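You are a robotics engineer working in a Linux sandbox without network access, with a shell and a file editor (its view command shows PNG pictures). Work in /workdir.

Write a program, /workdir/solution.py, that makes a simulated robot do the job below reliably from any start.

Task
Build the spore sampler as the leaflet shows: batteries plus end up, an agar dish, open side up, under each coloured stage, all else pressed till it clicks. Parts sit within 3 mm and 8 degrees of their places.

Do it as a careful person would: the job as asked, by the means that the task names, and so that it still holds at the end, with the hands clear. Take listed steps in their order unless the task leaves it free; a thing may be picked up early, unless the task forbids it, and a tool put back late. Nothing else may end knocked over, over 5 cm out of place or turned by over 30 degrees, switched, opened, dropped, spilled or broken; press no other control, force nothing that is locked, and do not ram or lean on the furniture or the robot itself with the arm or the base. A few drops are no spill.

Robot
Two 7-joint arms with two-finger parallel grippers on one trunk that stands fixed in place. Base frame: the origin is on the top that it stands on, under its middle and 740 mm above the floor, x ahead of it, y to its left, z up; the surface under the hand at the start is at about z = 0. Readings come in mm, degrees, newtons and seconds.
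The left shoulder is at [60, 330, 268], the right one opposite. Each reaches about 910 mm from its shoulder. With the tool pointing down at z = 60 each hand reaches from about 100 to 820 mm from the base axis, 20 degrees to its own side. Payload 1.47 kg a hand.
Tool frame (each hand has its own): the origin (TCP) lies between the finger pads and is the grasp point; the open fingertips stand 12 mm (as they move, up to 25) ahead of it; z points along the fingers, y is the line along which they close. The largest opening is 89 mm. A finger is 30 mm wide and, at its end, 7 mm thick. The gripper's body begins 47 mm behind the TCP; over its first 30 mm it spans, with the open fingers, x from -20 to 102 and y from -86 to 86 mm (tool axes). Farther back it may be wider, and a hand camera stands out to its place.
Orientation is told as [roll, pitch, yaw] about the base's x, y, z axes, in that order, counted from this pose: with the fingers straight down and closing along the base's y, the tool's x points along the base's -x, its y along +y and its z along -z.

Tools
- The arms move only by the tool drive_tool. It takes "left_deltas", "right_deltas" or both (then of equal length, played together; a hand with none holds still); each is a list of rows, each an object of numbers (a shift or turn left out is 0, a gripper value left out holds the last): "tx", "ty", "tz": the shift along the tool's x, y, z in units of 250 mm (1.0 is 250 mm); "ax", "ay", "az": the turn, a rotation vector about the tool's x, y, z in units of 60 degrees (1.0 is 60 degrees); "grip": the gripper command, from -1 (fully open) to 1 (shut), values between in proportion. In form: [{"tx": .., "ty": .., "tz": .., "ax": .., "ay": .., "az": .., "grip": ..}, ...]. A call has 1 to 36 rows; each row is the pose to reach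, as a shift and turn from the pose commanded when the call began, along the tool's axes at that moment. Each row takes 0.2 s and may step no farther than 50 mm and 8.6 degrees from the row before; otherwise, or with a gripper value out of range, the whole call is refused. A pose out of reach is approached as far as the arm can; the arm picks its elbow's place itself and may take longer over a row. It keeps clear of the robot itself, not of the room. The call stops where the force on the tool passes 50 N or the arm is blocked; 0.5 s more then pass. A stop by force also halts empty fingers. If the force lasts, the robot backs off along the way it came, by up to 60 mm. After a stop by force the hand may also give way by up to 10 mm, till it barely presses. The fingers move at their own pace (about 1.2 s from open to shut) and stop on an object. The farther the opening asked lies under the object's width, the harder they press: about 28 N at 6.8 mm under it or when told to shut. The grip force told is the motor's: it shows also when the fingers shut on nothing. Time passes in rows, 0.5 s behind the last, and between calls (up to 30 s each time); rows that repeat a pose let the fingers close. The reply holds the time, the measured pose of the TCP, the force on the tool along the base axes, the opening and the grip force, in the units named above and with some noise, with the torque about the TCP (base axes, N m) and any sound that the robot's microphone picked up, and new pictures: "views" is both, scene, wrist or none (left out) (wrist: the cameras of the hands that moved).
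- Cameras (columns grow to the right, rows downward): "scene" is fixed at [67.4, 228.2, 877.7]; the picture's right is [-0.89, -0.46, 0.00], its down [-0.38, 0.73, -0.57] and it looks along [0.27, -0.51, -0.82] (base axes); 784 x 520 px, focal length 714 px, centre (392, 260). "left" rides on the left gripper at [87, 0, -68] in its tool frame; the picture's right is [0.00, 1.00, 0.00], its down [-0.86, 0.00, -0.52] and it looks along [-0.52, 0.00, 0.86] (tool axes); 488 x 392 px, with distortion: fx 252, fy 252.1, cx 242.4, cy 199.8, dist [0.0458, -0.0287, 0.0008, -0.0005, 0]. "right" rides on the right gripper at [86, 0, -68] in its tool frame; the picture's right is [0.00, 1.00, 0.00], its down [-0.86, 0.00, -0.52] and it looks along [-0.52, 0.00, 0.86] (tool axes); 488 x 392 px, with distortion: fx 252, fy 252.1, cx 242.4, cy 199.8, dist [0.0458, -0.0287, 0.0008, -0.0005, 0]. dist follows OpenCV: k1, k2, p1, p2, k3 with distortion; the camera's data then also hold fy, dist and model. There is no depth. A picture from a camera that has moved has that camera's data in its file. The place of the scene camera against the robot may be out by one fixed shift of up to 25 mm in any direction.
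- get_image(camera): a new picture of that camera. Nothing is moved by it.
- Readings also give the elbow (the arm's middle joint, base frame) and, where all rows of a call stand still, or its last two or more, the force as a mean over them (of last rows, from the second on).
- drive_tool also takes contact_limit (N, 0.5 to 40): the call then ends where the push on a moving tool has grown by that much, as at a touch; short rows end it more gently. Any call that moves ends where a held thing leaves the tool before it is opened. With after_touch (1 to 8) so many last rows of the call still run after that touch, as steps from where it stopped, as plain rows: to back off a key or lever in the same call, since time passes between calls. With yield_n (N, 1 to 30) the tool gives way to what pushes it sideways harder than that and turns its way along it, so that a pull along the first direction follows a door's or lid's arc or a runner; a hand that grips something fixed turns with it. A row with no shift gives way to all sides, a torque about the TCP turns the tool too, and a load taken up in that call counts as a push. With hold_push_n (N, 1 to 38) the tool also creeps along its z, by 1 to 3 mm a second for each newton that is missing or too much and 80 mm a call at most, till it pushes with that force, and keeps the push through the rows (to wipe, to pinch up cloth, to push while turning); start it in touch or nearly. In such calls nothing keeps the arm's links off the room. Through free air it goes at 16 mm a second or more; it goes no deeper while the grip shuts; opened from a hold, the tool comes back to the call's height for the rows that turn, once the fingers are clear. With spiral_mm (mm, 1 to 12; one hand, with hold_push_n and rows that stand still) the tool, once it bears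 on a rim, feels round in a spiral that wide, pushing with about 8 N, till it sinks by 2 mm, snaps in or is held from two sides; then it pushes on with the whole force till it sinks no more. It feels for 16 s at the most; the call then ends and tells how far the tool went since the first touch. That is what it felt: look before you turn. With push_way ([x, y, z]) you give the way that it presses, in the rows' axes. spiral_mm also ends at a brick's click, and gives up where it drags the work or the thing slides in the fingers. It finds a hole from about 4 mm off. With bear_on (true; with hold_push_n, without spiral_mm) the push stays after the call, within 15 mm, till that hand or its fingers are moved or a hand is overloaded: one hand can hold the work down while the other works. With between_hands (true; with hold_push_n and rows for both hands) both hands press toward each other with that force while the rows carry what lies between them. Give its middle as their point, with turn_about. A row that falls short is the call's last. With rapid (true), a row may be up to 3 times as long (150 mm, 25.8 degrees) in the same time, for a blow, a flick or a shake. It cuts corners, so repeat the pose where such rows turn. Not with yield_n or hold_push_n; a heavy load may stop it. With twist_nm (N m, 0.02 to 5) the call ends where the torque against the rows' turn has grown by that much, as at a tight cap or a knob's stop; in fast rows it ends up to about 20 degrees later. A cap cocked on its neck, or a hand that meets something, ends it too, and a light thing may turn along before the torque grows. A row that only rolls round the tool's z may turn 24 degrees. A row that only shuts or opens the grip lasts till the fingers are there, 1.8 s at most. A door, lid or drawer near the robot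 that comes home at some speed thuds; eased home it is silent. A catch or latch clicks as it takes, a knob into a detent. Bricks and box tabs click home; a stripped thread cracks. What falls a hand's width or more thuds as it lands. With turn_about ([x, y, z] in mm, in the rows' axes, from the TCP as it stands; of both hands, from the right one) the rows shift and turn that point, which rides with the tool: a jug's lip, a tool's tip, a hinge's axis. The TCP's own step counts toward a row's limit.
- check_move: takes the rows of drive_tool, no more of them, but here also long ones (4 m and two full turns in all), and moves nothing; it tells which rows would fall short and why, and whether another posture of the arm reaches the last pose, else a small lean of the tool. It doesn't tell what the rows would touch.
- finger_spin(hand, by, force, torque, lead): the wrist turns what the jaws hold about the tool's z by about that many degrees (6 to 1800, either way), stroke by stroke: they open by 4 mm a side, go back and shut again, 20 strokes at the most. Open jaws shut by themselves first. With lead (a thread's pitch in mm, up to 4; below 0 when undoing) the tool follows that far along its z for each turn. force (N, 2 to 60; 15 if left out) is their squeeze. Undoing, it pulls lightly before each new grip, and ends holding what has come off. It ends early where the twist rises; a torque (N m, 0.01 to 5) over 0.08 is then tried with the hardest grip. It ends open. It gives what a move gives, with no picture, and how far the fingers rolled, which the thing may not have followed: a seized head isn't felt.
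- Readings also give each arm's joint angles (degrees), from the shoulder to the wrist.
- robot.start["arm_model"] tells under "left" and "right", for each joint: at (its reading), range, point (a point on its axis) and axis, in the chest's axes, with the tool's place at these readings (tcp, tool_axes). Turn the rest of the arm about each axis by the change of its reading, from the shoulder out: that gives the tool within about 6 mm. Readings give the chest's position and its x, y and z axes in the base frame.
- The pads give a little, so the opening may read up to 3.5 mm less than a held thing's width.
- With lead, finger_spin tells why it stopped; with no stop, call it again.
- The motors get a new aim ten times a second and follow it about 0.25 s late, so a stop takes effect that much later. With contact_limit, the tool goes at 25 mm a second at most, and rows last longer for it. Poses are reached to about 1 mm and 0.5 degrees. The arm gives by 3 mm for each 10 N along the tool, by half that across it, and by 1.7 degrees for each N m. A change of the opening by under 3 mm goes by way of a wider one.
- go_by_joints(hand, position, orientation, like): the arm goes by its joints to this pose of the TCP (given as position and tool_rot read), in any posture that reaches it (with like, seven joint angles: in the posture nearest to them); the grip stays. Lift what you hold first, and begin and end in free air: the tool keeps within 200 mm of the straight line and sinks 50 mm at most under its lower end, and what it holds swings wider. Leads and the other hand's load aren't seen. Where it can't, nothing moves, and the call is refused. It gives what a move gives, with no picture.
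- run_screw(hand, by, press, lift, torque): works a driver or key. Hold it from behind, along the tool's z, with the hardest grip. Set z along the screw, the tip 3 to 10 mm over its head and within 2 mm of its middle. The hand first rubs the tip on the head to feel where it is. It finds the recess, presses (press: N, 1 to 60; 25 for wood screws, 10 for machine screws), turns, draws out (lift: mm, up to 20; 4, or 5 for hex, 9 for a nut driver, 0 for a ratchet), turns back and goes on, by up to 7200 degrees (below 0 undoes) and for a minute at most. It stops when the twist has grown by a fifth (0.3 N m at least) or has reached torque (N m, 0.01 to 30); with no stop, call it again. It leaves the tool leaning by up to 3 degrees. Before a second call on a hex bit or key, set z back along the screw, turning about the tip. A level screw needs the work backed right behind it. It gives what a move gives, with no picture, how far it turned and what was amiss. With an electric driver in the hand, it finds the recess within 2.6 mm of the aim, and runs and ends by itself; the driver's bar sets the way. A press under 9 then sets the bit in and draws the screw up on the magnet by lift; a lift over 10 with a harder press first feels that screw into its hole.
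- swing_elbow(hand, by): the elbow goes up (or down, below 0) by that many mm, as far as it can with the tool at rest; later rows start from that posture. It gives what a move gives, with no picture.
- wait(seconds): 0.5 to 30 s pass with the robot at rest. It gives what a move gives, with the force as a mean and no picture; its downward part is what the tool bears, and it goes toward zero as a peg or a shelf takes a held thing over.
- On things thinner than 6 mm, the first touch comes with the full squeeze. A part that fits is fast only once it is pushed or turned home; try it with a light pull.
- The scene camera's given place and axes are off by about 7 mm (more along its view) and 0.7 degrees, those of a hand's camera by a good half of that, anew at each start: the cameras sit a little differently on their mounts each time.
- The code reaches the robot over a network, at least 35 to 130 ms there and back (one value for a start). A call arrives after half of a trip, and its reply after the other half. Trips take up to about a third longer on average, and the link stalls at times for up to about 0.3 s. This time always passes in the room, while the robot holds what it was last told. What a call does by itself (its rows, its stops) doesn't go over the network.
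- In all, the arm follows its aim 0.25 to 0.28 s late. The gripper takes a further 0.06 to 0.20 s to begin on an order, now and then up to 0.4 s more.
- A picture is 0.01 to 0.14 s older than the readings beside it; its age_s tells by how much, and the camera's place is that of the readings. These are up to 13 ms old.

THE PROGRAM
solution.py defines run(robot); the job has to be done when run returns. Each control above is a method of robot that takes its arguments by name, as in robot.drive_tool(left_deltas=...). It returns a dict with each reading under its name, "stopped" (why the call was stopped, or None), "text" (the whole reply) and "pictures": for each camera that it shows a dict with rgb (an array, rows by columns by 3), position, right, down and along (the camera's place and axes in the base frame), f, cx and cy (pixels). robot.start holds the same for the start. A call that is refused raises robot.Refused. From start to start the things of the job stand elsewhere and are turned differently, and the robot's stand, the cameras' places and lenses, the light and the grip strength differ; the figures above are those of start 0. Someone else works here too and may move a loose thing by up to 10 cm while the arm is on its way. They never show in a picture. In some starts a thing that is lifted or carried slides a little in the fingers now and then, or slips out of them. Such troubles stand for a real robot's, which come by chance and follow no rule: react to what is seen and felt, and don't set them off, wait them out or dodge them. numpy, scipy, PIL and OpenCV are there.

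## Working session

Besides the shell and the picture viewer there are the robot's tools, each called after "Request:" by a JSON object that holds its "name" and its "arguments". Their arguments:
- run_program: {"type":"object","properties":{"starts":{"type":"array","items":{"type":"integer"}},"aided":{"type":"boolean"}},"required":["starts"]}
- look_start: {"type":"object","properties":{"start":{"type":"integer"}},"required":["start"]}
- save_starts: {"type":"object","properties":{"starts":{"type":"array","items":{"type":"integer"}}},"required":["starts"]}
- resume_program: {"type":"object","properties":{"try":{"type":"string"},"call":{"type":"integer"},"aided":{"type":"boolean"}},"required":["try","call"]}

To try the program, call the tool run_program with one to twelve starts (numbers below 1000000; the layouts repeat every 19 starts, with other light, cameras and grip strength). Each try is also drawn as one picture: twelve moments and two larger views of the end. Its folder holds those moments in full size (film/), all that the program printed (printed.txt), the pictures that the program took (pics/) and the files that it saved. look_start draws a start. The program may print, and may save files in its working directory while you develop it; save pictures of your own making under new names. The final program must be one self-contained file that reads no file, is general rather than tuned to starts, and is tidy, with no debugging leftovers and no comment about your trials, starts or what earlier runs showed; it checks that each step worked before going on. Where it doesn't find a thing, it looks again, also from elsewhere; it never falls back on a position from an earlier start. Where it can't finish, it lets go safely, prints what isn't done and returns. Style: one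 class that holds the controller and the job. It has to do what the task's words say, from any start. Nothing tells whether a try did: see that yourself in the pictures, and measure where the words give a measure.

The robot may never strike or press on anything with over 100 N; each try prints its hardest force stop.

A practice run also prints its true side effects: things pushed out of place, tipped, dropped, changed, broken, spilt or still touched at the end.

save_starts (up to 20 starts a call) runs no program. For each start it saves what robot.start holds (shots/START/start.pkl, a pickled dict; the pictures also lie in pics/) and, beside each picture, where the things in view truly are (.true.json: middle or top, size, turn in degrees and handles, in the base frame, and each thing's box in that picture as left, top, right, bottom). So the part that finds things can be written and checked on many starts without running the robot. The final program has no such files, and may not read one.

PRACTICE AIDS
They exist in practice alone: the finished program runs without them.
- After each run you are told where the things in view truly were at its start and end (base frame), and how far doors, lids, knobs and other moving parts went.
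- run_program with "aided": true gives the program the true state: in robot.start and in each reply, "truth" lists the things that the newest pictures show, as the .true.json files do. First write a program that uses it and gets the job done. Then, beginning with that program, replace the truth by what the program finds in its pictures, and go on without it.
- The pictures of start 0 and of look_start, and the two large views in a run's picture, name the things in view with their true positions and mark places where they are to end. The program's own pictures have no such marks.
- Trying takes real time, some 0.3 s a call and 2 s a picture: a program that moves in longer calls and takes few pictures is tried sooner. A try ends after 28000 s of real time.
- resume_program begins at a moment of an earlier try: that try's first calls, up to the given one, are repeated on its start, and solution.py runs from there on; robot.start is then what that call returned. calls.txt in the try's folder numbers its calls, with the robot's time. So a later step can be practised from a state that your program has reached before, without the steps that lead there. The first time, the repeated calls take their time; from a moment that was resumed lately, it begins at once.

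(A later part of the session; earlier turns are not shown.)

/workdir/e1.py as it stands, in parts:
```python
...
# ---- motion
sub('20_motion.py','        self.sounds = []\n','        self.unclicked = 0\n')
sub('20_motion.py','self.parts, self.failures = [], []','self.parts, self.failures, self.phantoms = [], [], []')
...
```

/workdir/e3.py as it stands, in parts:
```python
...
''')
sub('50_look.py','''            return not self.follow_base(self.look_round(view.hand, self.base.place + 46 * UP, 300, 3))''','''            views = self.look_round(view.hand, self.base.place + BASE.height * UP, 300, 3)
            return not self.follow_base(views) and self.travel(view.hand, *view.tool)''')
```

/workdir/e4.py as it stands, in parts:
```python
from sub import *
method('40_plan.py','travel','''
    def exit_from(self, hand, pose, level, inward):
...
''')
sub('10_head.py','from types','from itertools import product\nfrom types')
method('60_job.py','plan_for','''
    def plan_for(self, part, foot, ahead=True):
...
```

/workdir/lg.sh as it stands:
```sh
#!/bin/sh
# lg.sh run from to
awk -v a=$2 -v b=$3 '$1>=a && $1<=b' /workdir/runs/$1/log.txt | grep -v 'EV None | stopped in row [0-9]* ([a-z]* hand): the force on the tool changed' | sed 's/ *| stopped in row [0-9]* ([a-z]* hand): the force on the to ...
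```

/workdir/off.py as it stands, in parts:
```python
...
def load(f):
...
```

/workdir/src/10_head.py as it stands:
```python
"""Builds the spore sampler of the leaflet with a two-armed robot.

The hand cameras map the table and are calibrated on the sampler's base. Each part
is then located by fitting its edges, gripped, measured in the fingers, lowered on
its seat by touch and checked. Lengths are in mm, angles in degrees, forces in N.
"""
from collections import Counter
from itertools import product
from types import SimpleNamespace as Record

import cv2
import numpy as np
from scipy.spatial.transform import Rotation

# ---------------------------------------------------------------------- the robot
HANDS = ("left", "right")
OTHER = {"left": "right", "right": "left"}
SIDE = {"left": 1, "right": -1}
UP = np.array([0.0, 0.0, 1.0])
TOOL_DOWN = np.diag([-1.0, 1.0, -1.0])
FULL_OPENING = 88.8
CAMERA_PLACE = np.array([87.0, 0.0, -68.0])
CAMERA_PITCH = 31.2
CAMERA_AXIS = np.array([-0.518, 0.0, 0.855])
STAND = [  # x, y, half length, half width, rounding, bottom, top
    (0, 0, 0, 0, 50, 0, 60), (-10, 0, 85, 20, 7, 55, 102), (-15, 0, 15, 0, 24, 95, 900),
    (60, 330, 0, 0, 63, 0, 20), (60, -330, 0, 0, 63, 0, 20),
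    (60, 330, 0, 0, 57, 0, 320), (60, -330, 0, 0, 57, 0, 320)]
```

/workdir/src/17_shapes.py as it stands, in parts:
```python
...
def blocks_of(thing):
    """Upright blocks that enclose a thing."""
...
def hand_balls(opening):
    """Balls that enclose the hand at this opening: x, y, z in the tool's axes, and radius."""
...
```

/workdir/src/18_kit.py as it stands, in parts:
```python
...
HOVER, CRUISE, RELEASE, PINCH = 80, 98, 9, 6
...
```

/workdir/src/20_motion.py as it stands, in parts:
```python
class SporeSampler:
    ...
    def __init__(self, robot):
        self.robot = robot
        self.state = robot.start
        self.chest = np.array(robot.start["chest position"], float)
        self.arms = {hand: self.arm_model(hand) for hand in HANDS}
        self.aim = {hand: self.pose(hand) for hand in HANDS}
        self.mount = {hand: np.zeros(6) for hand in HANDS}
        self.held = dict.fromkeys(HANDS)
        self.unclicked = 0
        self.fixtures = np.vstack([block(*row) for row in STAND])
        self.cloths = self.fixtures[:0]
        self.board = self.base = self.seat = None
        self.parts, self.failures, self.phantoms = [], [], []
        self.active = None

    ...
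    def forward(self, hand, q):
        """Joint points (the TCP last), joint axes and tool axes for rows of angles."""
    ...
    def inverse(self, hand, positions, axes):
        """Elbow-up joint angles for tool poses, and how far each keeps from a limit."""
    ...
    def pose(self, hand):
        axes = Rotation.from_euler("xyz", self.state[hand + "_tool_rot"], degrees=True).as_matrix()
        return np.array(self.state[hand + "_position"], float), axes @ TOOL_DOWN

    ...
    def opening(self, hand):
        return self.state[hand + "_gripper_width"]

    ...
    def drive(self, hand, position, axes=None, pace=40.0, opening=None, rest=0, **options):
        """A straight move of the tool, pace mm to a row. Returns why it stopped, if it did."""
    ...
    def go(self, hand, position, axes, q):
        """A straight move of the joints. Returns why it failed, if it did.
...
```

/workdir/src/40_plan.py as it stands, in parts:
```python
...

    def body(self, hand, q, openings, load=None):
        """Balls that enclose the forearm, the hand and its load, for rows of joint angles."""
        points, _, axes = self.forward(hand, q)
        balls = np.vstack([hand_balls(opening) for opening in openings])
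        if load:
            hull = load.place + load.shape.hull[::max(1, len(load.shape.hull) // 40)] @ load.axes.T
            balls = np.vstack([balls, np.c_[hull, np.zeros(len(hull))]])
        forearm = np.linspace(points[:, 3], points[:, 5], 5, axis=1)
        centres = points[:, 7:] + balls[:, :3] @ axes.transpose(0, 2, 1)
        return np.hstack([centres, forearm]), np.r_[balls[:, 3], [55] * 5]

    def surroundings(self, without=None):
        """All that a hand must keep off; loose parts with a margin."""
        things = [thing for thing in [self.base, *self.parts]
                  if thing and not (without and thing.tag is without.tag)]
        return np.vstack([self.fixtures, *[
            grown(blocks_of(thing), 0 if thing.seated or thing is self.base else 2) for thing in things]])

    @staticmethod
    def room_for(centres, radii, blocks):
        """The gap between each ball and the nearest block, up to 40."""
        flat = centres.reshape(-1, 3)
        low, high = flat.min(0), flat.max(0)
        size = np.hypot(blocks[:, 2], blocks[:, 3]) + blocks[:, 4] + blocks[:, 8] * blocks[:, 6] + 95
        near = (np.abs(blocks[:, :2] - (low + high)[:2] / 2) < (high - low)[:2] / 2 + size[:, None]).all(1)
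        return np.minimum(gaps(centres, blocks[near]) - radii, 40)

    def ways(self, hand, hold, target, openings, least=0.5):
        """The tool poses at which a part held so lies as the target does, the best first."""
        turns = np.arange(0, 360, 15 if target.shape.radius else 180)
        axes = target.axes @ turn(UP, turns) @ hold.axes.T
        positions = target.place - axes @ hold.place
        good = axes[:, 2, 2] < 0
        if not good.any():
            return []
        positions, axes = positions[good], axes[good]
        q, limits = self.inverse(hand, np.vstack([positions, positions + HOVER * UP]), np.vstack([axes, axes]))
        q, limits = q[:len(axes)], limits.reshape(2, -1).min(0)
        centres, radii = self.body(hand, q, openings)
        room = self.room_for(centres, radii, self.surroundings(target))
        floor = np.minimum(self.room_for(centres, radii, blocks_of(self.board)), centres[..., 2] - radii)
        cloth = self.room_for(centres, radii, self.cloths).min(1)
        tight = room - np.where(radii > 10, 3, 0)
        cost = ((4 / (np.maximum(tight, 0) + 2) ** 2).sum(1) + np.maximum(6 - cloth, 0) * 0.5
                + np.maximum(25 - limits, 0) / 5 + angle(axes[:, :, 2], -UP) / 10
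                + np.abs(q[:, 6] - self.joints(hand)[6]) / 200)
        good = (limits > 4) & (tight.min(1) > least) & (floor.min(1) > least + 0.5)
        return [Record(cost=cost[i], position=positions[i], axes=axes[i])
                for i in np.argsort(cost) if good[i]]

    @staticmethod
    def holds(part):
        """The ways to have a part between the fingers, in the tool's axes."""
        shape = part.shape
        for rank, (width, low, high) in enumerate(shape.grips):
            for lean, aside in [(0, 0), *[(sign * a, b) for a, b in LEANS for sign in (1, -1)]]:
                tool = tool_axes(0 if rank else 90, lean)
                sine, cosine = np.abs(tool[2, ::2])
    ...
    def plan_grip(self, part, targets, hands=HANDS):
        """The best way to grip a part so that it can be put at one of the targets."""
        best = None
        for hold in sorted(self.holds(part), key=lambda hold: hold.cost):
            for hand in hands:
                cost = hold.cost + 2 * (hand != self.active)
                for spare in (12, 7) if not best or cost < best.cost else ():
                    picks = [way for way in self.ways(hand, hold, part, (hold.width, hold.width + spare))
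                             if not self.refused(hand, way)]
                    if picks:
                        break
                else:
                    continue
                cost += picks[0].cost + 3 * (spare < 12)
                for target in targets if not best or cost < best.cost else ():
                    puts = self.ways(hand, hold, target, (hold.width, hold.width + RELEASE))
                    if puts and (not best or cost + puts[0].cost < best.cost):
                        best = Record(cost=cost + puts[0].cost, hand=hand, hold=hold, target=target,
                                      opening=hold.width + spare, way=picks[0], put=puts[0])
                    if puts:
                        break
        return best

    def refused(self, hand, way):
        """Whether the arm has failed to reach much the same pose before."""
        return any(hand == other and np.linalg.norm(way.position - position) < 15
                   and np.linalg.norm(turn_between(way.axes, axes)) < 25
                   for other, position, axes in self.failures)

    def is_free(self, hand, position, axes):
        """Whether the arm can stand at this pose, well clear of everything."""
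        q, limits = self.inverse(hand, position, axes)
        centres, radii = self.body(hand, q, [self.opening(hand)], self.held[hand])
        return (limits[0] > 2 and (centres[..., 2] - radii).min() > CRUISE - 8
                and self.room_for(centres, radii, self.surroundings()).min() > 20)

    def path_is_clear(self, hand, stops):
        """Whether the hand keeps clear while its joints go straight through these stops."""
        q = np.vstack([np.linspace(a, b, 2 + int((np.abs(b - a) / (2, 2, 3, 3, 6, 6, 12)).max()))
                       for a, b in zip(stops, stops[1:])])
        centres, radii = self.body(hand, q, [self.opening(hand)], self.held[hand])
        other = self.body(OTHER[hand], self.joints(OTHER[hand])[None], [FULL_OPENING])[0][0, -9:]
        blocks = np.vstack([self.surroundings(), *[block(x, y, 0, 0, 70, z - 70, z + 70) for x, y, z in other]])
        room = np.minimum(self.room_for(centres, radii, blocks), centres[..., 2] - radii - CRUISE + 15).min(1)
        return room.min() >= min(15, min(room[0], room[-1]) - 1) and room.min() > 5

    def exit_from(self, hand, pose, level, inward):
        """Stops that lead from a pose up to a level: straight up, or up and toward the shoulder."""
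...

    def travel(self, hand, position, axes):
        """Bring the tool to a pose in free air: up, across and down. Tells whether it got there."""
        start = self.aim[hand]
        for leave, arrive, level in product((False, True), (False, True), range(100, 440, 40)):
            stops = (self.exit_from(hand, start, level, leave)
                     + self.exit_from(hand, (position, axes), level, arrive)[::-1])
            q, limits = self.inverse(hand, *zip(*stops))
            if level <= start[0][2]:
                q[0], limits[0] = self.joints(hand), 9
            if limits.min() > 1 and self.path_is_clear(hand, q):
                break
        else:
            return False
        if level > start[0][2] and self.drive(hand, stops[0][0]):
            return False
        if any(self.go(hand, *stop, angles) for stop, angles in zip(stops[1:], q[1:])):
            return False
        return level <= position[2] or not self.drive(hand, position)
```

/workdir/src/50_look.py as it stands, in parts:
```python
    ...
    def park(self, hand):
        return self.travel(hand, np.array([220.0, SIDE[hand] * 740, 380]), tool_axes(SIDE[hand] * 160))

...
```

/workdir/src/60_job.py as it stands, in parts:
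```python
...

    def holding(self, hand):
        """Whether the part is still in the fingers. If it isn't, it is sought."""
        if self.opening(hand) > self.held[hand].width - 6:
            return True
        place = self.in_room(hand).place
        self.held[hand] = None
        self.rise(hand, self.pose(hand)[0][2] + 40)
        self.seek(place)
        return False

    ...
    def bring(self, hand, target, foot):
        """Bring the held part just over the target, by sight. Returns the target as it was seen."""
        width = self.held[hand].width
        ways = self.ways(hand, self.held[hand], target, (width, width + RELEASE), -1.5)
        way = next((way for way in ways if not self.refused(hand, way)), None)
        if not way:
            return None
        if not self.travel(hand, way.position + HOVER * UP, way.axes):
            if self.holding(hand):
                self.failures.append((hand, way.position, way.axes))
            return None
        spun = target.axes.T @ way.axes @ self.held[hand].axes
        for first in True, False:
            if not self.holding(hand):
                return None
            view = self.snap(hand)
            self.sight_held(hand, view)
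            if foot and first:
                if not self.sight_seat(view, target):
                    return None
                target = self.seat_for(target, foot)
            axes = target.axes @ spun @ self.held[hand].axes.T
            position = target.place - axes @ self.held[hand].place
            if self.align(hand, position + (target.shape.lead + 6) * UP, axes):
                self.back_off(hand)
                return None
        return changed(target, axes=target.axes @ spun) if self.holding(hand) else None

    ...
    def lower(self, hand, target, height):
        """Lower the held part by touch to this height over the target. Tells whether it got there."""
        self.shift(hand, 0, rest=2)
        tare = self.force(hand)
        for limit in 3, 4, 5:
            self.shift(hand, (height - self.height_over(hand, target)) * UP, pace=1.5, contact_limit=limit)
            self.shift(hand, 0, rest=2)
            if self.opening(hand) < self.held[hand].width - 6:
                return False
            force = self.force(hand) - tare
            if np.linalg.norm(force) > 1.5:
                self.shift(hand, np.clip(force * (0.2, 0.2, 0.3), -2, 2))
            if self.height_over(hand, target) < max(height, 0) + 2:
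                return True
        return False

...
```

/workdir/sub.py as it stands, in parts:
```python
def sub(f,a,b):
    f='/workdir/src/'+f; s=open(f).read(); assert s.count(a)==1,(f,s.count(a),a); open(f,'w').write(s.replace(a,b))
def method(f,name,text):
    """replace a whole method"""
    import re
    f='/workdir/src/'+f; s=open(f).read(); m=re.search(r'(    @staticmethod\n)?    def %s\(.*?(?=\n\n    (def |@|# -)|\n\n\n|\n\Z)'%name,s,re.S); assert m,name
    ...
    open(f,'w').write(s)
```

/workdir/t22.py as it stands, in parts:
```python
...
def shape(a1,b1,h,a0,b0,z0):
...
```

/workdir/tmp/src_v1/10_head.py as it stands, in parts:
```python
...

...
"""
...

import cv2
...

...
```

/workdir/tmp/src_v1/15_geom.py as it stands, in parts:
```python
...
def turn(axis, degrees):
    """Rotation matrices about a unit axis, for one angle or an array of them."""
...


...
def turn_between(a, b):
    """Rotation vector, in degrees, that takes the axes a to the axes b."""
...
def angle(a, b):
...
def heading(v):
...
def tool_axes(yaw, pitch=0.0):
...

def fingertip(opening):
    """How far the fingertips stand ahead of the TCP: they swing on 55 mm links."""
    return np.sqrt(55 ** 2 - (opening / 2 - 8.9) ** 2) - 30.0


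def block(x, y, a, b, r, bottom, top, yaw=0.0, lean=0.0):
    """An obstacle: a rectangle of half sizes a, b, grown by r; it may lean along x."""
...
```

```bash
cd /workdir && cp -r src tmp/src_v2 && cat > e5.py <<'E'
from sub import *
sub('10_head.py','''STAND = [''','''PARK = np.array([-40.0, 760.0, 380.0])
STAND = [''')
sub('20_motion.py','''        self.aim = {hand: self.pose(hand) for hand in HANDS}
''','''        self.parked = {hand: self.arm_blocks(hand, self.inverse(hand, *park_pose(hand))[0]) for hand in HANDS}
        self.aim = {hand: self.pose(hand) for hand in HANDS}
''')
sub('15_geom.py','''def fingertip(''','''def park_pose(hand):
    return PARK * (1, SIDE[hand], 1), tool_axes(SIDE[hand] * 180)


def fingertip(''')
method('40_plan.py','body','''
    def body(self, hand, q, openings, load=None):
        """Balls that enclose the hand, its load, the wrist and the forearm, for rows of joint angles."""
        points, _, axes = self.forward(hand, q)
        balls = np.vstack([hand_balls(opening) for opening in openings])
        if load:
            hull = load.place + load.shape.hull[::max(1, len(load.shape.hull) // 40)] @ load.axes.T
            balls = np.vstack([balls, np.c_[hull, np.zeros(len(hull))]])
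        arm = [np.linspace(points[:, 3], points[:, 5], 6, axis=1), points[:, 6:7]]
        centres = points[:, 7:] + balls[:, :3] @ axes.transpose(0, 2, 1)
        return np.hstack([centres, *arm]), np.r_[balls[:, 3], [50] * 7]

    def arm_blocks(self, hand, q):
        """The room that the robot keeps free round its columns, and round this arm at these angles."""
        points, joints, _ = self.forward(hand, q)
        shoulder, elbow, inward = points[0, 0], points[0, 2], -SIDE[hand] * joints[0, 1]
        upper = np.linspace(shoulder, elbow, 4)[1:] + 75 * inward
        return np.vstack([
            *[block(*arm.shoulder[:2], 0, 0, 72, 0, 320) for arm in self.arms.values()],
            block(*(shoulder + 57 * inward)[:2], 21, 0, 55, 180, 346, heading(inward)),
            *[block(x, y, 0, 0, 62, z - 62, z + 62)
              for x, y, z in np.vstack([upper, self.body(hand, q, [0])[0][0, -11:]])]])
''')
method('40_plan.py','ways','''
    def ways(self, hand, hold, target, openings, least=0.5):
        """The tool poses at which a part held so lies as the target does, the best first."""
        turns = np.arange(0, 360, 15 if target.shape.radius else 180)
        axes = target.axes @ turn(UP, turns) @ hold.axes.T
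        positions = target.place - axes @ hold.place
        balls = np.vstack([hand_balls(opening) for opening in openings])
        centres, radii = positions[:, None] + balls[:, :3] @ axes.transpose(0, 2, 1), balls[:, 3]
        room = self.room_for(centres, radii, self.surroundings(target)) - 3 * (radii > 10)
        floor = np.minimum(self.room_for(centres, radii, blocks_of(self.board)), centres[..., 2] - radii)
        cost = ((4 / (np.maximum(room, 0) + 2) ** 2).sum(1) + angle(axes[:, :, 2], -UP) / 10
                + np.maximum(6 - self.room_for(centres, radii, self.cloths).min(1), 0) / 2)
        good = (axes[:, 2, 2] < 0) & (room.min(1) > least) & (floor.min(1) > least + 0.5)
        if not good.any():
            return []
        positions, axes, cost = positions[good], axes[good], cost[good]
        q, limits = self.inverse(hand, np.vstack([positions, positions + HOVER * UP]), np.vstack([axes, axes]))
        centres, radii = self.body(hand, q, openings[-1:])
        arm = np.minimum(self.room_for(centres, radii, self.parked[OTHER[hand]]).min(1),
                         self.room_for(centres[:, -7:], radii[-7:], self.surroundings(target)).min(1) - 8)
        limits, arm = limits.reshape(2, -1).min(0), arm.reshape(2, -1).min(0)
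        cost += (np.maximum(25 - limits, 0) / 5 + np.maximum(15 - arm, 0) / 3
                 + np.abs(q[:len(axes), 6] - self.joints(hand)[6]) / 200)
        for other, position, frame in self.failures:
            alike = (other == hand) & (np.linalg.norm(positions - position, axis=1) < 15)
            cost += alike * (angle(axes[:, :, 2], frame[:, 2]) < 12) * 3
            limits[alike & (np.linalg.norm(turn_between(axes, frame), axis=1) < 25)] = 0
        return [Record(cost=cost[i], position=positions[i], axes=axes[i])
                for i in np.argsort(cost) if limits[i] > 4 and arm[i] > 0]
''')
sub('40_plan.py','''                    picks = [way for way in self.ways(hand, hold, part, (hold.width, hold.width + spare))
                             if not self.refused(hand, way)]
''','''                    picks = self.ways(hand, hold, part, (hold.width, hold.width + spare))
''')
method('40_plan.py','refused','')
sub('60_job.py','''        way = next((way for way in ways if not self.refused(hand, way)), None)
        if not way:
            return None
''','''        if not ways:
            return None
        way = ways[0]
''')
method('40_plan.py','is_free','''
    def is_free(self, hand, position, axes):
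        """Whether the arm can stand at this pose, well clear of everything."""
        q, limits = self.inverse(hand, position, axes)
        centres, radii = self.body(hand, q, [self.opening(hand)], self.held[hand])
        blocks = np.vstack([self.surroundings(), self.parked[OTHER[hand]]])
        return (limits[0] > 2 and (centres[..., 2] - radii).min() > CRUISE - 8
                and self.room_for(centres, radii, blocks).min() > 20)
''')
method('40_plan.py','path_is_clear','''
    def path_is_clear(self, hand, stops):
        """Whether the arm keeps clear while its joints go straight through these stops."""
        q = np.vstack([np.linspace(a, b, 2 + int((np.abs(b - a) / (2, 2, 3, 3, 6, 6, 12)).max()))
                       for a, b in zip(stops, stops[1:])])
        centres, radii = self.body(hand, q, [self.opening(hand)], self.held[hand])
        other = self.arm_blocks(OTHER[hand], self.joints(OTHER[hand])[None])
        room = np.min([self.room_for(centres, radii, self.surroundings()), centres[..., 2] - radii - CRUISE + 15,
                       self.room_for(centres, radii, other) + 10], axis=(0, 2))
        return room.min() >= min(15, min(room[0], room[-1]) - 1) and room.min() > 5
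''')
method('40_plan.py','travel','''
    def travel(self, hand, position, axes):
        """Bring the tool to a pose in free air: up, across and down. Tells whether it got there."""
        tries = 0
        for leave, arrive, level in product((False, True), (False, True), range(100, 440, 40)):
            start = self.aim[hand]
            stops = (self.exit_from(hand, start, level, leave)
                     + self.exit_from(hand, (position, axes), level, arrive)[::-1])
            q, limits = self.inverse(hand, *zip(*stops))
            lift = stops[0][0][2] > start[0][2]
            if not lift:
                q[0], limits[0] = self.joints(hand), 9
            if tries > 2 * (leave + arrive) or limits.min() < 1 or not self.path_is_clear(hand, q):
                continue
            stopped = (lift and self.drive(hand, stops[0][0])
                       or any(self.go(hand, *stop, angles) for stop, angles in zip(stops[1:], q[1:]))
                       or stops[-1][0][2] > position[2] and self.drive(hand, position))
            if not stopped or self.held[hand] and not self.in_fingers(hand):
                return not stopped
            tries += 1
        return False
''')
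sub('40_plan.py','''return self.travel(hand, np.array([220.0, SIDE[hand] * 740, 380]), tool_axes(SIDE[hand] * 160))''','''return self.travel(hand, *park_pose(hand))''') if False else None
sub('50_look.py','''return self.travel(hand, np.array([220.0, SIDE[hand] * 740, 380]), tool_axes(SIDE[hand] * 160))''','''return self.travel(hand, *park_pose(hand))''')
sub('60_job.py','''    def holding(self, hand):
        """Whether the part is still in the fingers. If it isn't, it is sought."""
        if self.opening(hand) > self.held[hand].width - 6:
''','''    def in_fingers(self, hand):
        return self.opening(hand) > self.held[hand].width - 6

    def holding(self, hand):
        """Whether the part is still in the fingers. If it isn't, it is sought."""
        if self.in_fingers(hand):
''')
sub('60_job.py','''if self.opening(hand) < self.held[hand].width - 6:''','''if not self.in_fingers(hand):''')
E
grep -n "looking round" src/*; python3 e5.py; ./build.sh; cat off.py | head -30
```

```text
src/50_look.py:2:    # ------------------------------------------------------------------ looking round
1540 solution.py
"""offline harness"""
import pickle,glob,sys,time,numpy as np,cv2
from mont import mont
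np.set_printoptions(precision=2,suppress=True,linewidth=170)
exec(compile(''.join(open(f).read() for f in sorted(glob.glob('/workdir/src/*.py'))),'sol','exec'))
class FakeRobot:
    Refused=RuntimeError
    def __init__(s,start): s.start=start
def sets():
    F={}
    for f in glob.glob('runs/008_*/pics.pkl')+glob.glob('runs/009_*/pics.pkl')+glob.glob('runs/010_*/pics.pkl'):
        F[int(f.split('start')[1].split('/')[0])%19]=f
    return dict(sorted(F.items()))
def mk(S,p):
    S.state=p['read']; v=S.view_of(p['cam'],p); v.tag=p['tag']; v.truth=p['truth']; return v
def load(f):
    D=pickle.load(open(f,'rb'))
    if isinstance(D,list):
        n=int(f.split('start')[1].split('/')[0])%19
        D=dict(pics=D,start=pickle.load(open('shots/%d/start.pkl'%n,'rb')))
    S=SporeSampler(FakeRobot(D['start'])); V=[mk(S,p) for p in D['pics']]
    T=[]
    for tr in [D['start'].get('truth')]+[p['truth'] for p in D['pics']]:
        for t in tr or []:
            if not any(t['name']==u['name'] and np.hypot(*np.subtract(t['centre'],u['centre'])[:2])<8 for u in T): T.append(t)
    return S,V,T
def draw(S,v,things,c=None,w=70,sc=3,free=False):
    im=v.rgb.copy()
    if free: im=(im*(0.5+0.5*S.layer(v,'free')[...,None])).astype(np.uint8)
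    if c is None and w: c=S.project(v,middle(things[0]))[0]
```

```bash
cd /workdir && (python3 mock.py 0 1 2 3 4 5 6 7 8 > tmp/m1.txt 2>&1 & python3 mock.py 9 10 11 12 13 14 15 16 17 18 > tmp/m2.txt 2>&1; wait); cat tmp/m1.txt tmp/m2.txt | cut -c1-170 | grep -v views
```

```text
Still running in the background as job /tmp/bash_jobs.1000/d8a2c3a924a3 (pid 4903).
```

```bash
cd /workdir && for s in 38 40 47; do echo == $s; a=$(grep "== install cover" runs/014_start$s/log.txt | cut -d' ' -f1); b=$(grep "== install dish" runs/014_start$s/log.txt | head -1 | cut -d' ' -f1); ./lg.sh 014_start$s $a $b | grep -v "stop stopped" | cut -c1-175; done
```

```text
== 38
110 208s sits True v34 battery [413.4 -178.4 20.1] tilt 1.0 like 0.40 match 0.65 ERR[-0.9 -0.7 -1.0] tilt0 off [0.6 -0.1 -0.5]
110 208s == install cover
110 208s seek [170.2 -387.7 16.5] {'cover': 1}
118 219s found [35 38] battery cover [172.0 -387.8 6.3] tilt 7.5 like 0.67 match 0.71 cpu 3
118 219s seek done {}
118 219s plan battery cover [172.0 -387.8 6.3] tilt 7 left cost 13.4 lean 30 w 43 open 55 seat True cpu 3.5
121 236s travel False left [658.1 242.6 271.5] -> [175.7 -379.8 119.0] cpu 0.0
121 236s plan battery cover [172.0 -387.8 6.3] tilt 7 left cost 12.1 lean 30 w 43 open 55 seat True cpu 3.1
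123 240s GO refused left [175.7 -379.8 119.0] it found no way there; nothing moved
123 240s travel False left [658.1 242.6 271.5] -> [175.7 -379.8 119.0] cpu 0.0
123 240s plan battery cover [172.0 -387.8 6.3] tilt 7 left cost 21.2 lean 60 w 43 open 55 seat True cpu 3.8
126 247s sight v39 battery cover [171.6 -386.8 6.3] tilt 7.5 like 0.58 match 0.81 moved [-0.3 0.9 0.0]
128 248s sight v40 battery cover [171.2 -387.0 6.3] tilt 7.5 like 0.60 match 0.74 moved [-0.5 -0.2 0.0]
135 255s seek [169.8 -387.2 16.8] {'cover': 1}
145 271s found [41 44] battery cover [172.0 -387.7 6.5] tilt 7.3 like 0.67 match 0.71 cpu 2
145 271s seek done {}
145 271s plan battery cover [172.0 -387.7 6.5] tilt 7 right cost 20.3 lean 30 w 77 open 89 seat True cpu 4.0
148 284s sight v45 battery cover [171.4 -387.1 6.5] tilt 7.3 like 0.66 match 0.46 moved [-0.6 0.6 0.0]
150 285s sight v46 battery cover [171.5 -387.1 6.5] tilt 7.3 like 0.65 match 0.47 moved [0.1 0.0 -0.0]
155 291s grip True w 76.8 at [174.2 -393.1 31.3]
159 296s held v47 battery cover [397.3 -178.1 133.3] tilt 6.5 like 0.65 match 0.66 change [3.8 0.4 -0.8] 6.6 deg
159 296s sight v47 base [414.3 -246.3 8.7] tilt 0.0 like 0.69 match 0.87 ERR[-0.7 -0.3 -0.8] tilt0 moved [-0.3 -0.1 0.1]
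163 301s held v48 battery cover [398.5 -182.6 66.6] tilt 0.1 like 0.65 match 0.62 change [-0.1 0.3 0.0] 0.0 deg
173 312s lower battery cover False from [0.6 0.4 10.4] to [0.4 0.4 5.6] F [-0.3 0.1 1.0] un 1
176 315s held v49 battery cover [396.8 -182.5 134.4] tilt 0.1 like 0.65 match 0.66 change [-0.4 0.2 0.0] 0.1 deg
176 315s sight v49 base [414.6 -246.5 8.7] tilt 0.0 like 0.67 match 0.85 ERR[-0.4 -0.5 -0.8] tilt0 moved [0.3 -0.2 0.0]
178 319s held v50 battery cover [397.5 -182.1 64.9] tilt 0.2 like 0.65 match 0.63 change [0.4 0.1 -0.0] 0.0 deg
189 331s lower battery cover False from [0.0 1.1 11.0] to [-0.1 1.5 5.6] F [0.1 -0.6 -0.5] un 1
192 334s held v51 battery cover [397.6 -183.2 135.0] tilt 0.2 like 0.65 match 0.70 change [-0.2 -0.2 0.0] 0.1 deg
192 334s sight v51 base [414.4 -246.3 8.7] tilt 0.0 like 0.68 match 0.86 ERR[-0.6 -0.3 -0.8] tilt0 moved [-0.2 0.2 0.0]
194 337s held v52 battery cover [397.3 -182.6 64.8] tilt 0.1 like 0.65 match 0.62 change [0.1 0.3 0.0] 0.0 deg
203 348s lower battery cover False from [0.1 0.1 11.3] to [0.9 1.1 5.2] F [-0.1 -0.1 -0.4] un 1
206 351s held v53 battery cover [396.6 -182.0 134.6] tilt 0.1 like 0.65 match 0.68 change [0.4 -0.2 0.0] 0.1 deg
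206 351s sight v53 base [414.3 -246.3 8.6] tilt 0.0 like 0.68 match 0.88 ERR[-0.7 -0.3 -0.9] tilt0 moved [-0.1 -0.0 -0.1]
210 356s held v54 battery cover [398.0 -182.9 65.8] tilt 0.1 like 0.65 match 0.67 change [-0.1 0.0 -0.0] 0.1 deg
221 368s lower battery cover False from [-0.2 0.4 10.6] to [0.0 0.6 5.8] F [0.3 -0.3 -0.1] un 1
226 373s held v55 battery cover [328.7 -370.1 90.8] tilt 4.9 like 0.65 match 0.78 change [-1.3 -0.5 -1.9] 4.7 deg
229 378s held v56 battery cover [327.6 -370.0 19.9] tilt 0.1 like 0.65 match 0.66 change [0.9 -0.1 -0.0] 0.0 deg
236 385s lower battery cover True from [-0.3 0.3 10.7] to [-1.2 0.7 1.3] F [0.1 0.8 -0.5] un 0
238 388s plan battery cover [327.0 -370.0 9.0] tilt 0 right cost 8.3 lean 0 w 43 open 55 seat True cpu 1.6
243 395s sight v57 battery cover [322.6 -368.9 9.0] tilt 0.0 like 0.69 match 1.00 moved [-4.4 1.1 0.0]
243 395s plan battery cover [322.6 -368.9 9.0] tilt 0 right cost 8.3 lean 0 w 43 open 55 seat True cpu 1.4
246 398s sight v58 battery cover [322.4 -369.2 9.0] tilt 0.0 like 0.68 match 0.99 moved [-0.2 -0.3 -0.0]
248 400s sight v59 battery cover [322.3 -369.0 9.0] tilt 0.0 like 0.73 match 0.93 moved [-0.1 0.2 0.0]
253 406s grip True w 43.0 at [321.9 -369.7 37.2]
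256 409s held v60 battery cover [396.6 -182.9 134.5] tilt 0.1 like 0.73 match 0.61 change [-0.9 0.4 0.0] 0.2 deg
256 409s sight v60 base [414.4 -246.2 8.5] tilt 0.0 like 0.68 match 0.82 ERR[-0.6 -0.2 -1.0] tilt0 moved [0.1 0.1 -0.0]
260 415s held v61 battery cover [397.6 -181.9 66.3] tilt 0.1 like 0.73 match 0.51 change [-0.2 -0.1 0.0] 0.1 deg
271 427s lower battery cover False from [1.0 -0.2 11.3] to [1.3 -0.7 5.6] F [-0.6 -0.2 0.5] un 1
274 430s held v62 battery cover [397.1 -182.6 134.4] tilt 0.2 like 0.73 match 0.58 change [0.2 -0.0 0.0] 0.1 deg
274 430s sight v62 base [414.5 -246.0 8.6] tilt 0.0 like 0.70 match 0.83 ERR[-0.5 -0.0 -0.9] tilt0 moved [0.1 0.2 0.0]
276 434s held v63 battery cover [397.5 -182.2 65.7] tilt 0.2 like 0.73 match 0.53 change [-0.0 0.1 0.0] 0.0 deg
287 445s lower battery cover False from [0.3 0.1 11.3] to [0.1 -0.2 5.0] F [-0.4 0.4 4.5] un 1
290 448s held v64 battery cover [396.7 -182.1 134.5] tilt 0.3 like 0.73 match 0.63 change [-0.3 -0.2 -0.0] 0.1 deg
290 448s sight v64 base [414.6 -246.0 8.7] tilt 0.0 like 0.70 match 0.85 ERR[-0.4 -0.0 -0.8] tilt0 moved [0.1 0.0 0.1]
294 453s held v65 battery cover [397.0 -182.5 63.3] tilt 2.2 like 0.73 match 0.60 change [-0.8 0.2 1.4] 2.2 deg
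302 463s lower battery cover False from [-0.2 -0.3 10.6] to [0.0 -0.2 5.3] F [0.3 0.8 0.1] un 1
305 466s held v66 battery cover [398.1 -182.5 136.3] tilt 1.8 like 0.73 match 0.59 change [0.7 0.1 -1.4] 2.1 deg
305 466s sight v66 base [414.5 -246.4 8.8] tilt 0.0 like 0.70 match 0.85 ERR[-0.5 -0.4 -0.7] tilt0 moved [-0.1 -0.4 0.1]
309 471s held v67 battery cover [396.6 -182.6 65.8] tilt 0.0 like 0.73 match 0.49 change [0.1 -0.0 0.0] 0.2 deg
320 484s lower battery cover False from [-0.7 -0.1 10.7] to [0.3 -0.2 5.5] F [-0.4 -0.4 0.3] un 1
323 488s held v68 battery cover [326.8 -371.1 88.8] tilt 0.1 like 0.73 match 0.63 change [1.1 0.2 0.0] 0.0 deg
327 493s held v69 battery cover [326.9 -370.0 20.0] tilt 0.1 like 0.73 match 0.70 change [-0.4 0.1 -0.0] 0.1 deg
331 499s lower battery cover True from [-0.1 0.0 11.0] to [0.3 0.1 0.2] F [1.1 0.0 0.4] un 0
333 502s plan battery cover [327.0 -370.0 9.0] tilt 0 right cost 8.1 lean 0 w 43 open 55 seat True cpu 1.3
338 507s sight v70 battery cover [327.9 -370.3 9.0] tilt 0.0 like 0.69 match 0.99 moved [0.8 -0.3 0.0]
340 508s sight v71 battery cover [327.7 -370.1 9.0] tilt 0.0 like 0.73 match 0.97 moved [-0.2 0.2 -0.0]
345 514s grip True w 43.0 at [326.7 -370.7 37.8]
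348 518s held v72 battery cover [396.7 -183.0 134.5] tilt 0.3 like 0.73 match 0.61 change [-0.8 0.5 -0.0] 0.3 deg
348 518s sight v72 base [414.5 -246.2 8.8] tilt 0.0 like 0.69 match 0.83 ERR[-0.4 -0.2 -0.7] tilt0 moved [0.0 0.2 -0.0]
352 523s held v73 battery cover [397.4 -182.3 65.8] tilt 0.4 like 0.73 match 0.57 change [-0.2 -0.3 -0.0] 0.2 deg
358 530s lower battery cover True from [-0.2 -0.1 11.6] to [-0.7 -0.0 2.7] F [0.6 -0.9 0.6] un 1
367 539s EV snap | None w 6.2
368 540s home battery cover True calls 9 3.6/-1 2.5/2 2.5/3 1.5/5snap 8.0/-0
369 541s == install dish
369 541s plan agar dish [270.8 -447.7 9.0] tilt 0 right cost 10.7 lean 0 w 39 open 51 seat True cpu 1.9
== 40
111 205s sits True v35 battery [375.7 -147.4 20.6] tilt 2.4 like 0.30 match 0.67 ERR[0.4 -0.6 -0.5] tilt0 off [-1.1 -1.4 -0.8]
111 205s == install cover
111 205s plan battery cover [332.0 -258.7 9.0] tilt 0 left cost 5.7 lean 0 w 43 open 55 seat True cpu 0.7
114 208s sight v36 battery cover [331.6 -258.3 9.0] tilt 0.0 like 0.69 match 1.00 moved [-0.4 0.5 0.0]
116 209s sight v37 battery cover [332.2 -259.2 9.0] tilt 0.0 like 0.70 match 0.86 moved [0.6 -0.9 0.0]
121 216s grip True w 42.6 at [333.4 -259.3 36.8]
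124 219s held v38 battery cover [391.9 -146.1 135.6] tilt 0.2 like 0.70 match 0.52 change [1.2 -0.2 0.0] 0.3 deg
124 219s sight v38 base [392.1 -80.4 9.4] tilt 0.0 like 0.68 match 0.91 ERR[-0.9 -0.4 -0.1] tilt0 moved [-0.5 -0.5 -0.1]
126 222s held v39 battery cover [392.7 -146.6 64.1] tilt 0.3 like 0.70 match 0.64 change [-0.5 0.0 1.6] 0.2 deg
134 232s EV snap
138 236s lower battery cover False from [0.7 -0.1 10.5] to [0.7 0.3 4.6] F [3.2 0.1 0.1] un 0
139 238s EV pop | None w 42.6
141 239s held v40 battery cover [392.5 -146.0 131.7] tilt 0.4 like 0.70 match 0.65 change [-0.5 -0.1 3.7] 0.5 deg
141 239s sight v40 base [392.6 -80.4 9.8] tilt 0.0 like 0.69 match 0.93 ERR[-0.4 -0.4 0.3] tilt0 moved [0.5 0.0 0.4]
145 244s held v41 battery cover [392.2 -146.5 66.3] tilt 0.3 like 0.70 match 0.47 change [0.6 -0.2 0.0] 0.2 deg
155 255s lower battery cover False from [-0.8 -0.5 11.3] to [-1.2 -0.8 5.9] F [-0.3 -0.1 0.9] un 1
158 258s held v42 battery cover [392.5 -146.3 135.4] tilt 0.5 like 0.70 match 0.74 change [-0.0 -0.0 -0.0] 0.3 deg
158 258s sight v42 base [392.5 -80.8 9.8] tilt 0.0 like 0.70 match 0.91 ERR[-0.5 -0.8 0.3] tilt0 moved [-0.1 -0.4 0.0]
162 264s held v43 battery cover [392.7 -146.4 66.4] tilt 0.1 like 0.70 match 0.54 change [0.3 -0.0 0.0] 0.0 deg
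171 275s lower battery cover False from [-0.1 0.3 10.6] to [0.4 0.1 5.6] F [-0.9 0.0 3.6] un 1
174 278s held v44 battery cover [392.4 -146.6 136.0] tilt 0.1 like 0.70 match 0.58 change [0.2 0.4 0.0] 0.1 deg
174 278s sight v44 base [392.0 -80.5 9.4] tilt 0.0 like 0.72 match 0.92 ERR[-0.9 -0.5 -0.1] tilt0 moved [-0.5 0.3 -0.5]
176 281s held v45 battery cover [391.6 -146.6 65.7] tilt 0.2 like 0.70 match 0.56 change [0.1 -0.2 0.0] 0.1 deg
181 287s lower battery cover True from [-0.4 0.0 11.4] to [0.3 0.0 2.1] F [0.0 -0.8 0.0] un 1
193 299s EV snap | None w 3.6
194 300s home battery cover True calls 12 7.4/-1 6.5/0 3.3/-1 2.1/0 1.7/0 1.6/1 0.7/2snap 7.9/-1
195 301s == install dish
195 301s plan agar dish [301.7 -75.3 9.0] tilt 0 left cost 7.4 lean 0 w 39 open 51 seat True cpu 0.6
== 47
111 210s sits True v35 battery [383.5 -37.7 21.1] tilt 0.4 like 0.42 match 0.84 ERR[0.6 -0.5 -0.0] tilt0 off [0.0 -0.6 0.2]
111 210s == install cover
111 210s plan battery cover [259.8 -145.6 9.0] tilt 0 left cost 10.1 lean 0 w 43 open 50 seat True cpu 1.8
114 215s sight v36 battery cover [260.4 -145.5 9.0] tilt 0.0 like 0.62 match 0.85 moved [0.6 0.1 0.0]
116 216s sight v37 battery cover [263.0 -140.4 9.0] tilt 0.0 like 0.05 match 0.18 moved [2.5 5.1 0.0]
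116 216s seek [260.4 -145.5 19.6] {'cover': 1}
125 231s found [38 41] battery cover [237.1 -178.9 9.0] tilt 0.0 like 0.77 match 0.87 cpu 4
125 231s seek done {}
125 231s plan battery cover [237.1 -178.9 9.0] tilt 0 left cost 10.1 lean 0 w 77 open 89 seat True cpu 1.9
128 242s sight v42 battery cover [237.1 -178.5 9.0] tilt 0.0 like 0.68 match 0.76 moved [0.1 0.4 -0.0]
130 244s sight v43 battery cover [236.8 -178.5 9.0] tilt 0.0 like 0.67 match 0.73 moved [-0.3 0.0 -0.0]
135 251s grip True w 76.9 at [236.7 -178.2 29.1]
138 254s held v44 battery cover [367.4 -36.7 135.3] tilt 0.1 like 0.67 match 0.58 change [0.6 -0.0 0.0] 0.1 deg
138 254s sight v44 base [365.4 -102.7 9.0] tilt 0.1 like 0.48 match 0.62 ERR[0.4 0.4 -0.5] tilt0 moved [-0.1 -0.1 0.0]
140 258s held v45 battery cover [367.1 -35.0 63.7] tilt 5.1 like 0.67 match 0.62 change [-1.6 -0.1 1.4] 5.1 deg
149 269s lower battery cover False from [0.2 -0.1 11.3] to [0.2 -0.0 5.2] F [-0.9 0.1 2.8] un 1
152 272s held v46 battery cover [367.0 -36.7 136.0] tilt 4.5 like 0.67 match 0.71 change [0.9 -0.2 -1.4] 4.7 deg
152 272s sight v46 base [365.3 -103.1 9.0] tilt 0.1 like 0.52 match 0.72 ERR[0.3 -0.1 -0.5] tilt0 moved [-0.1 -0.4 0.0]
156 278s held v47 battery cover [367.4 -36.2 65.8] tilt 0.3 like 0.67 match 0.60 change [-0.4 -0.3 0.0] 0.1 deg
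165 290s lower battery cover False from [-0.3 -0.2 11.1] to [-0.5 0.1 5.5] F [-0.1 0.4 -0.6] un 1
168 292s held v48 battery cover [366.5 -37.6 134.8] tilt 0.2 like 0.67 match 0.68 change [0.6 0.5 0.0] 0.1 deg
168 292s sight v48 base [365.3 -103.3 9.0] tilt 0.1 like 0.48 match 0.77 ERR[0.3 -0.3 -0.5] tilt0 moved [-0.1 -0.2 0.0]
170 296s held v49 battery cover [367.1 -36.0 64.8] tilt 4.7 like 0.67 match 0.60 change [-1.2 -0.2 1.2] 4.5 deg
180 309s lower battery cover False from [0.2 -0.2 11.0] to [0.3 -0.6 5.7] F [0.0 -0.5 0.2] un 1
183 312s held v50 battery cover [366.9 -37.9 135.7] tilt 4.7 like 0.67 match 0.70 change [0.4 0.1 -0.3] 4.7 deg
183 312s sight v50 base [365.3 -103.7 9.0] tilt 0.1 like 0.47 match 0.72 ERR[0.3 -0.7 -0.5] tilt0 moved [0.0 -0.4 -0.0]
185 316s held v51 battery cover [367.0 -38.0 66.5] tilt 0.2 like 0.67 match 0.52 change [0.3 -0.0 -0.0] 0.1 deg
195 327s lower battery cover True from [1.1 0.6 10.9] to [1.3 -0.0 4.4] F [0.4 -0.1 2.9] un 1
238 369s home battery cover False calls 42 6.6/0 6.7/1 6.4/-0 6.4/2 6.3/5 6.3/5 6.2/8 6.2/10 8.1/0 6.3/0 7.7/0 6.3/-0 6.3/0 5.9/0 5.8/6 5.8/6 5.8/9 5.8/10 5.7/1
239 370s seek [367.1 -37.7 65.5] {'cover': 1}
247 382s found [52 55] battery cover [372.4 -42.8 55.0] tilt 0.0 like 0.72 match 0.57 cpu 2
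247 382s seek done {}
247 382s plan battery cover [372.4 -42.8 55.0] tilt 0 None cpu 2.6
247 382s plan battery cover [372.4 -42.8 55.0] tilt 0 None cpu 2.8
247 382s seek [372.4 -42.8 65.6] {'cover': 1}
255 404s found [56 59] battery cover [370.9 -43.0 60.7] tilt 5.4 like 0.77 match 0.85 cpu 2
255 404s seek done {}
255 404s plan battery cover [370.9 -43.0 60.7] tilt 5 left cost 7.7 lean 0 w 43 open 55 seat True cpu 0.7
258 410s sight v60 battery cover [370.0 -43.2 60.7] tilt 5.4 like 0.65 match 0.73 moved [-0.9 -0.1 -0.0]
260 411s sight v61 battery cover [369.8 -42.9 60.7] tilt 5.4 like 0.57 match 0.50 moved [-0.2 0.2 -0.0]
263 416s grip True w 44.1 at [372.1 -43.7 89.1]
266 419s held v62 battery cover [369.0 -37.0 134.1] tilt 3.8 like 0.57 match 0.69 change [-2.0 0.9 1.4] 3.8 deg
266 419s sight v62 base [365.3 -102.6 8.9] tilt 0.1 like 0.68 match 0.90 ERR[0.3 0.4 -0.6] tilt0 moved [0.0 1.1 -0.1]
270 425s held v63 battery cover [367.8 -36.4 66.0] tilt 0.4 like 0.57 match 0.68 change [-0.0 0.2 0.0] 0.1 deg
274 430s lower battery cover True from [0.5 0.2 11.2] to [1.0 -0.2 2.9] F [-0.5 0.4 -0.5] un 1
285 442s EV snap | None w 6.8
286 443s home battery cover True calls 11 7.7/-0 7.5/0 3.2/-1 2.5/1 2.3/2 1.3/3snap 8.4/0
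287 445s == install dish
287 445s plan agar dish [471.2 -103.4 9.0] tilt 0 left cost 6.9 lean 0 w 39 open 51 seat True cpu 0.7
```

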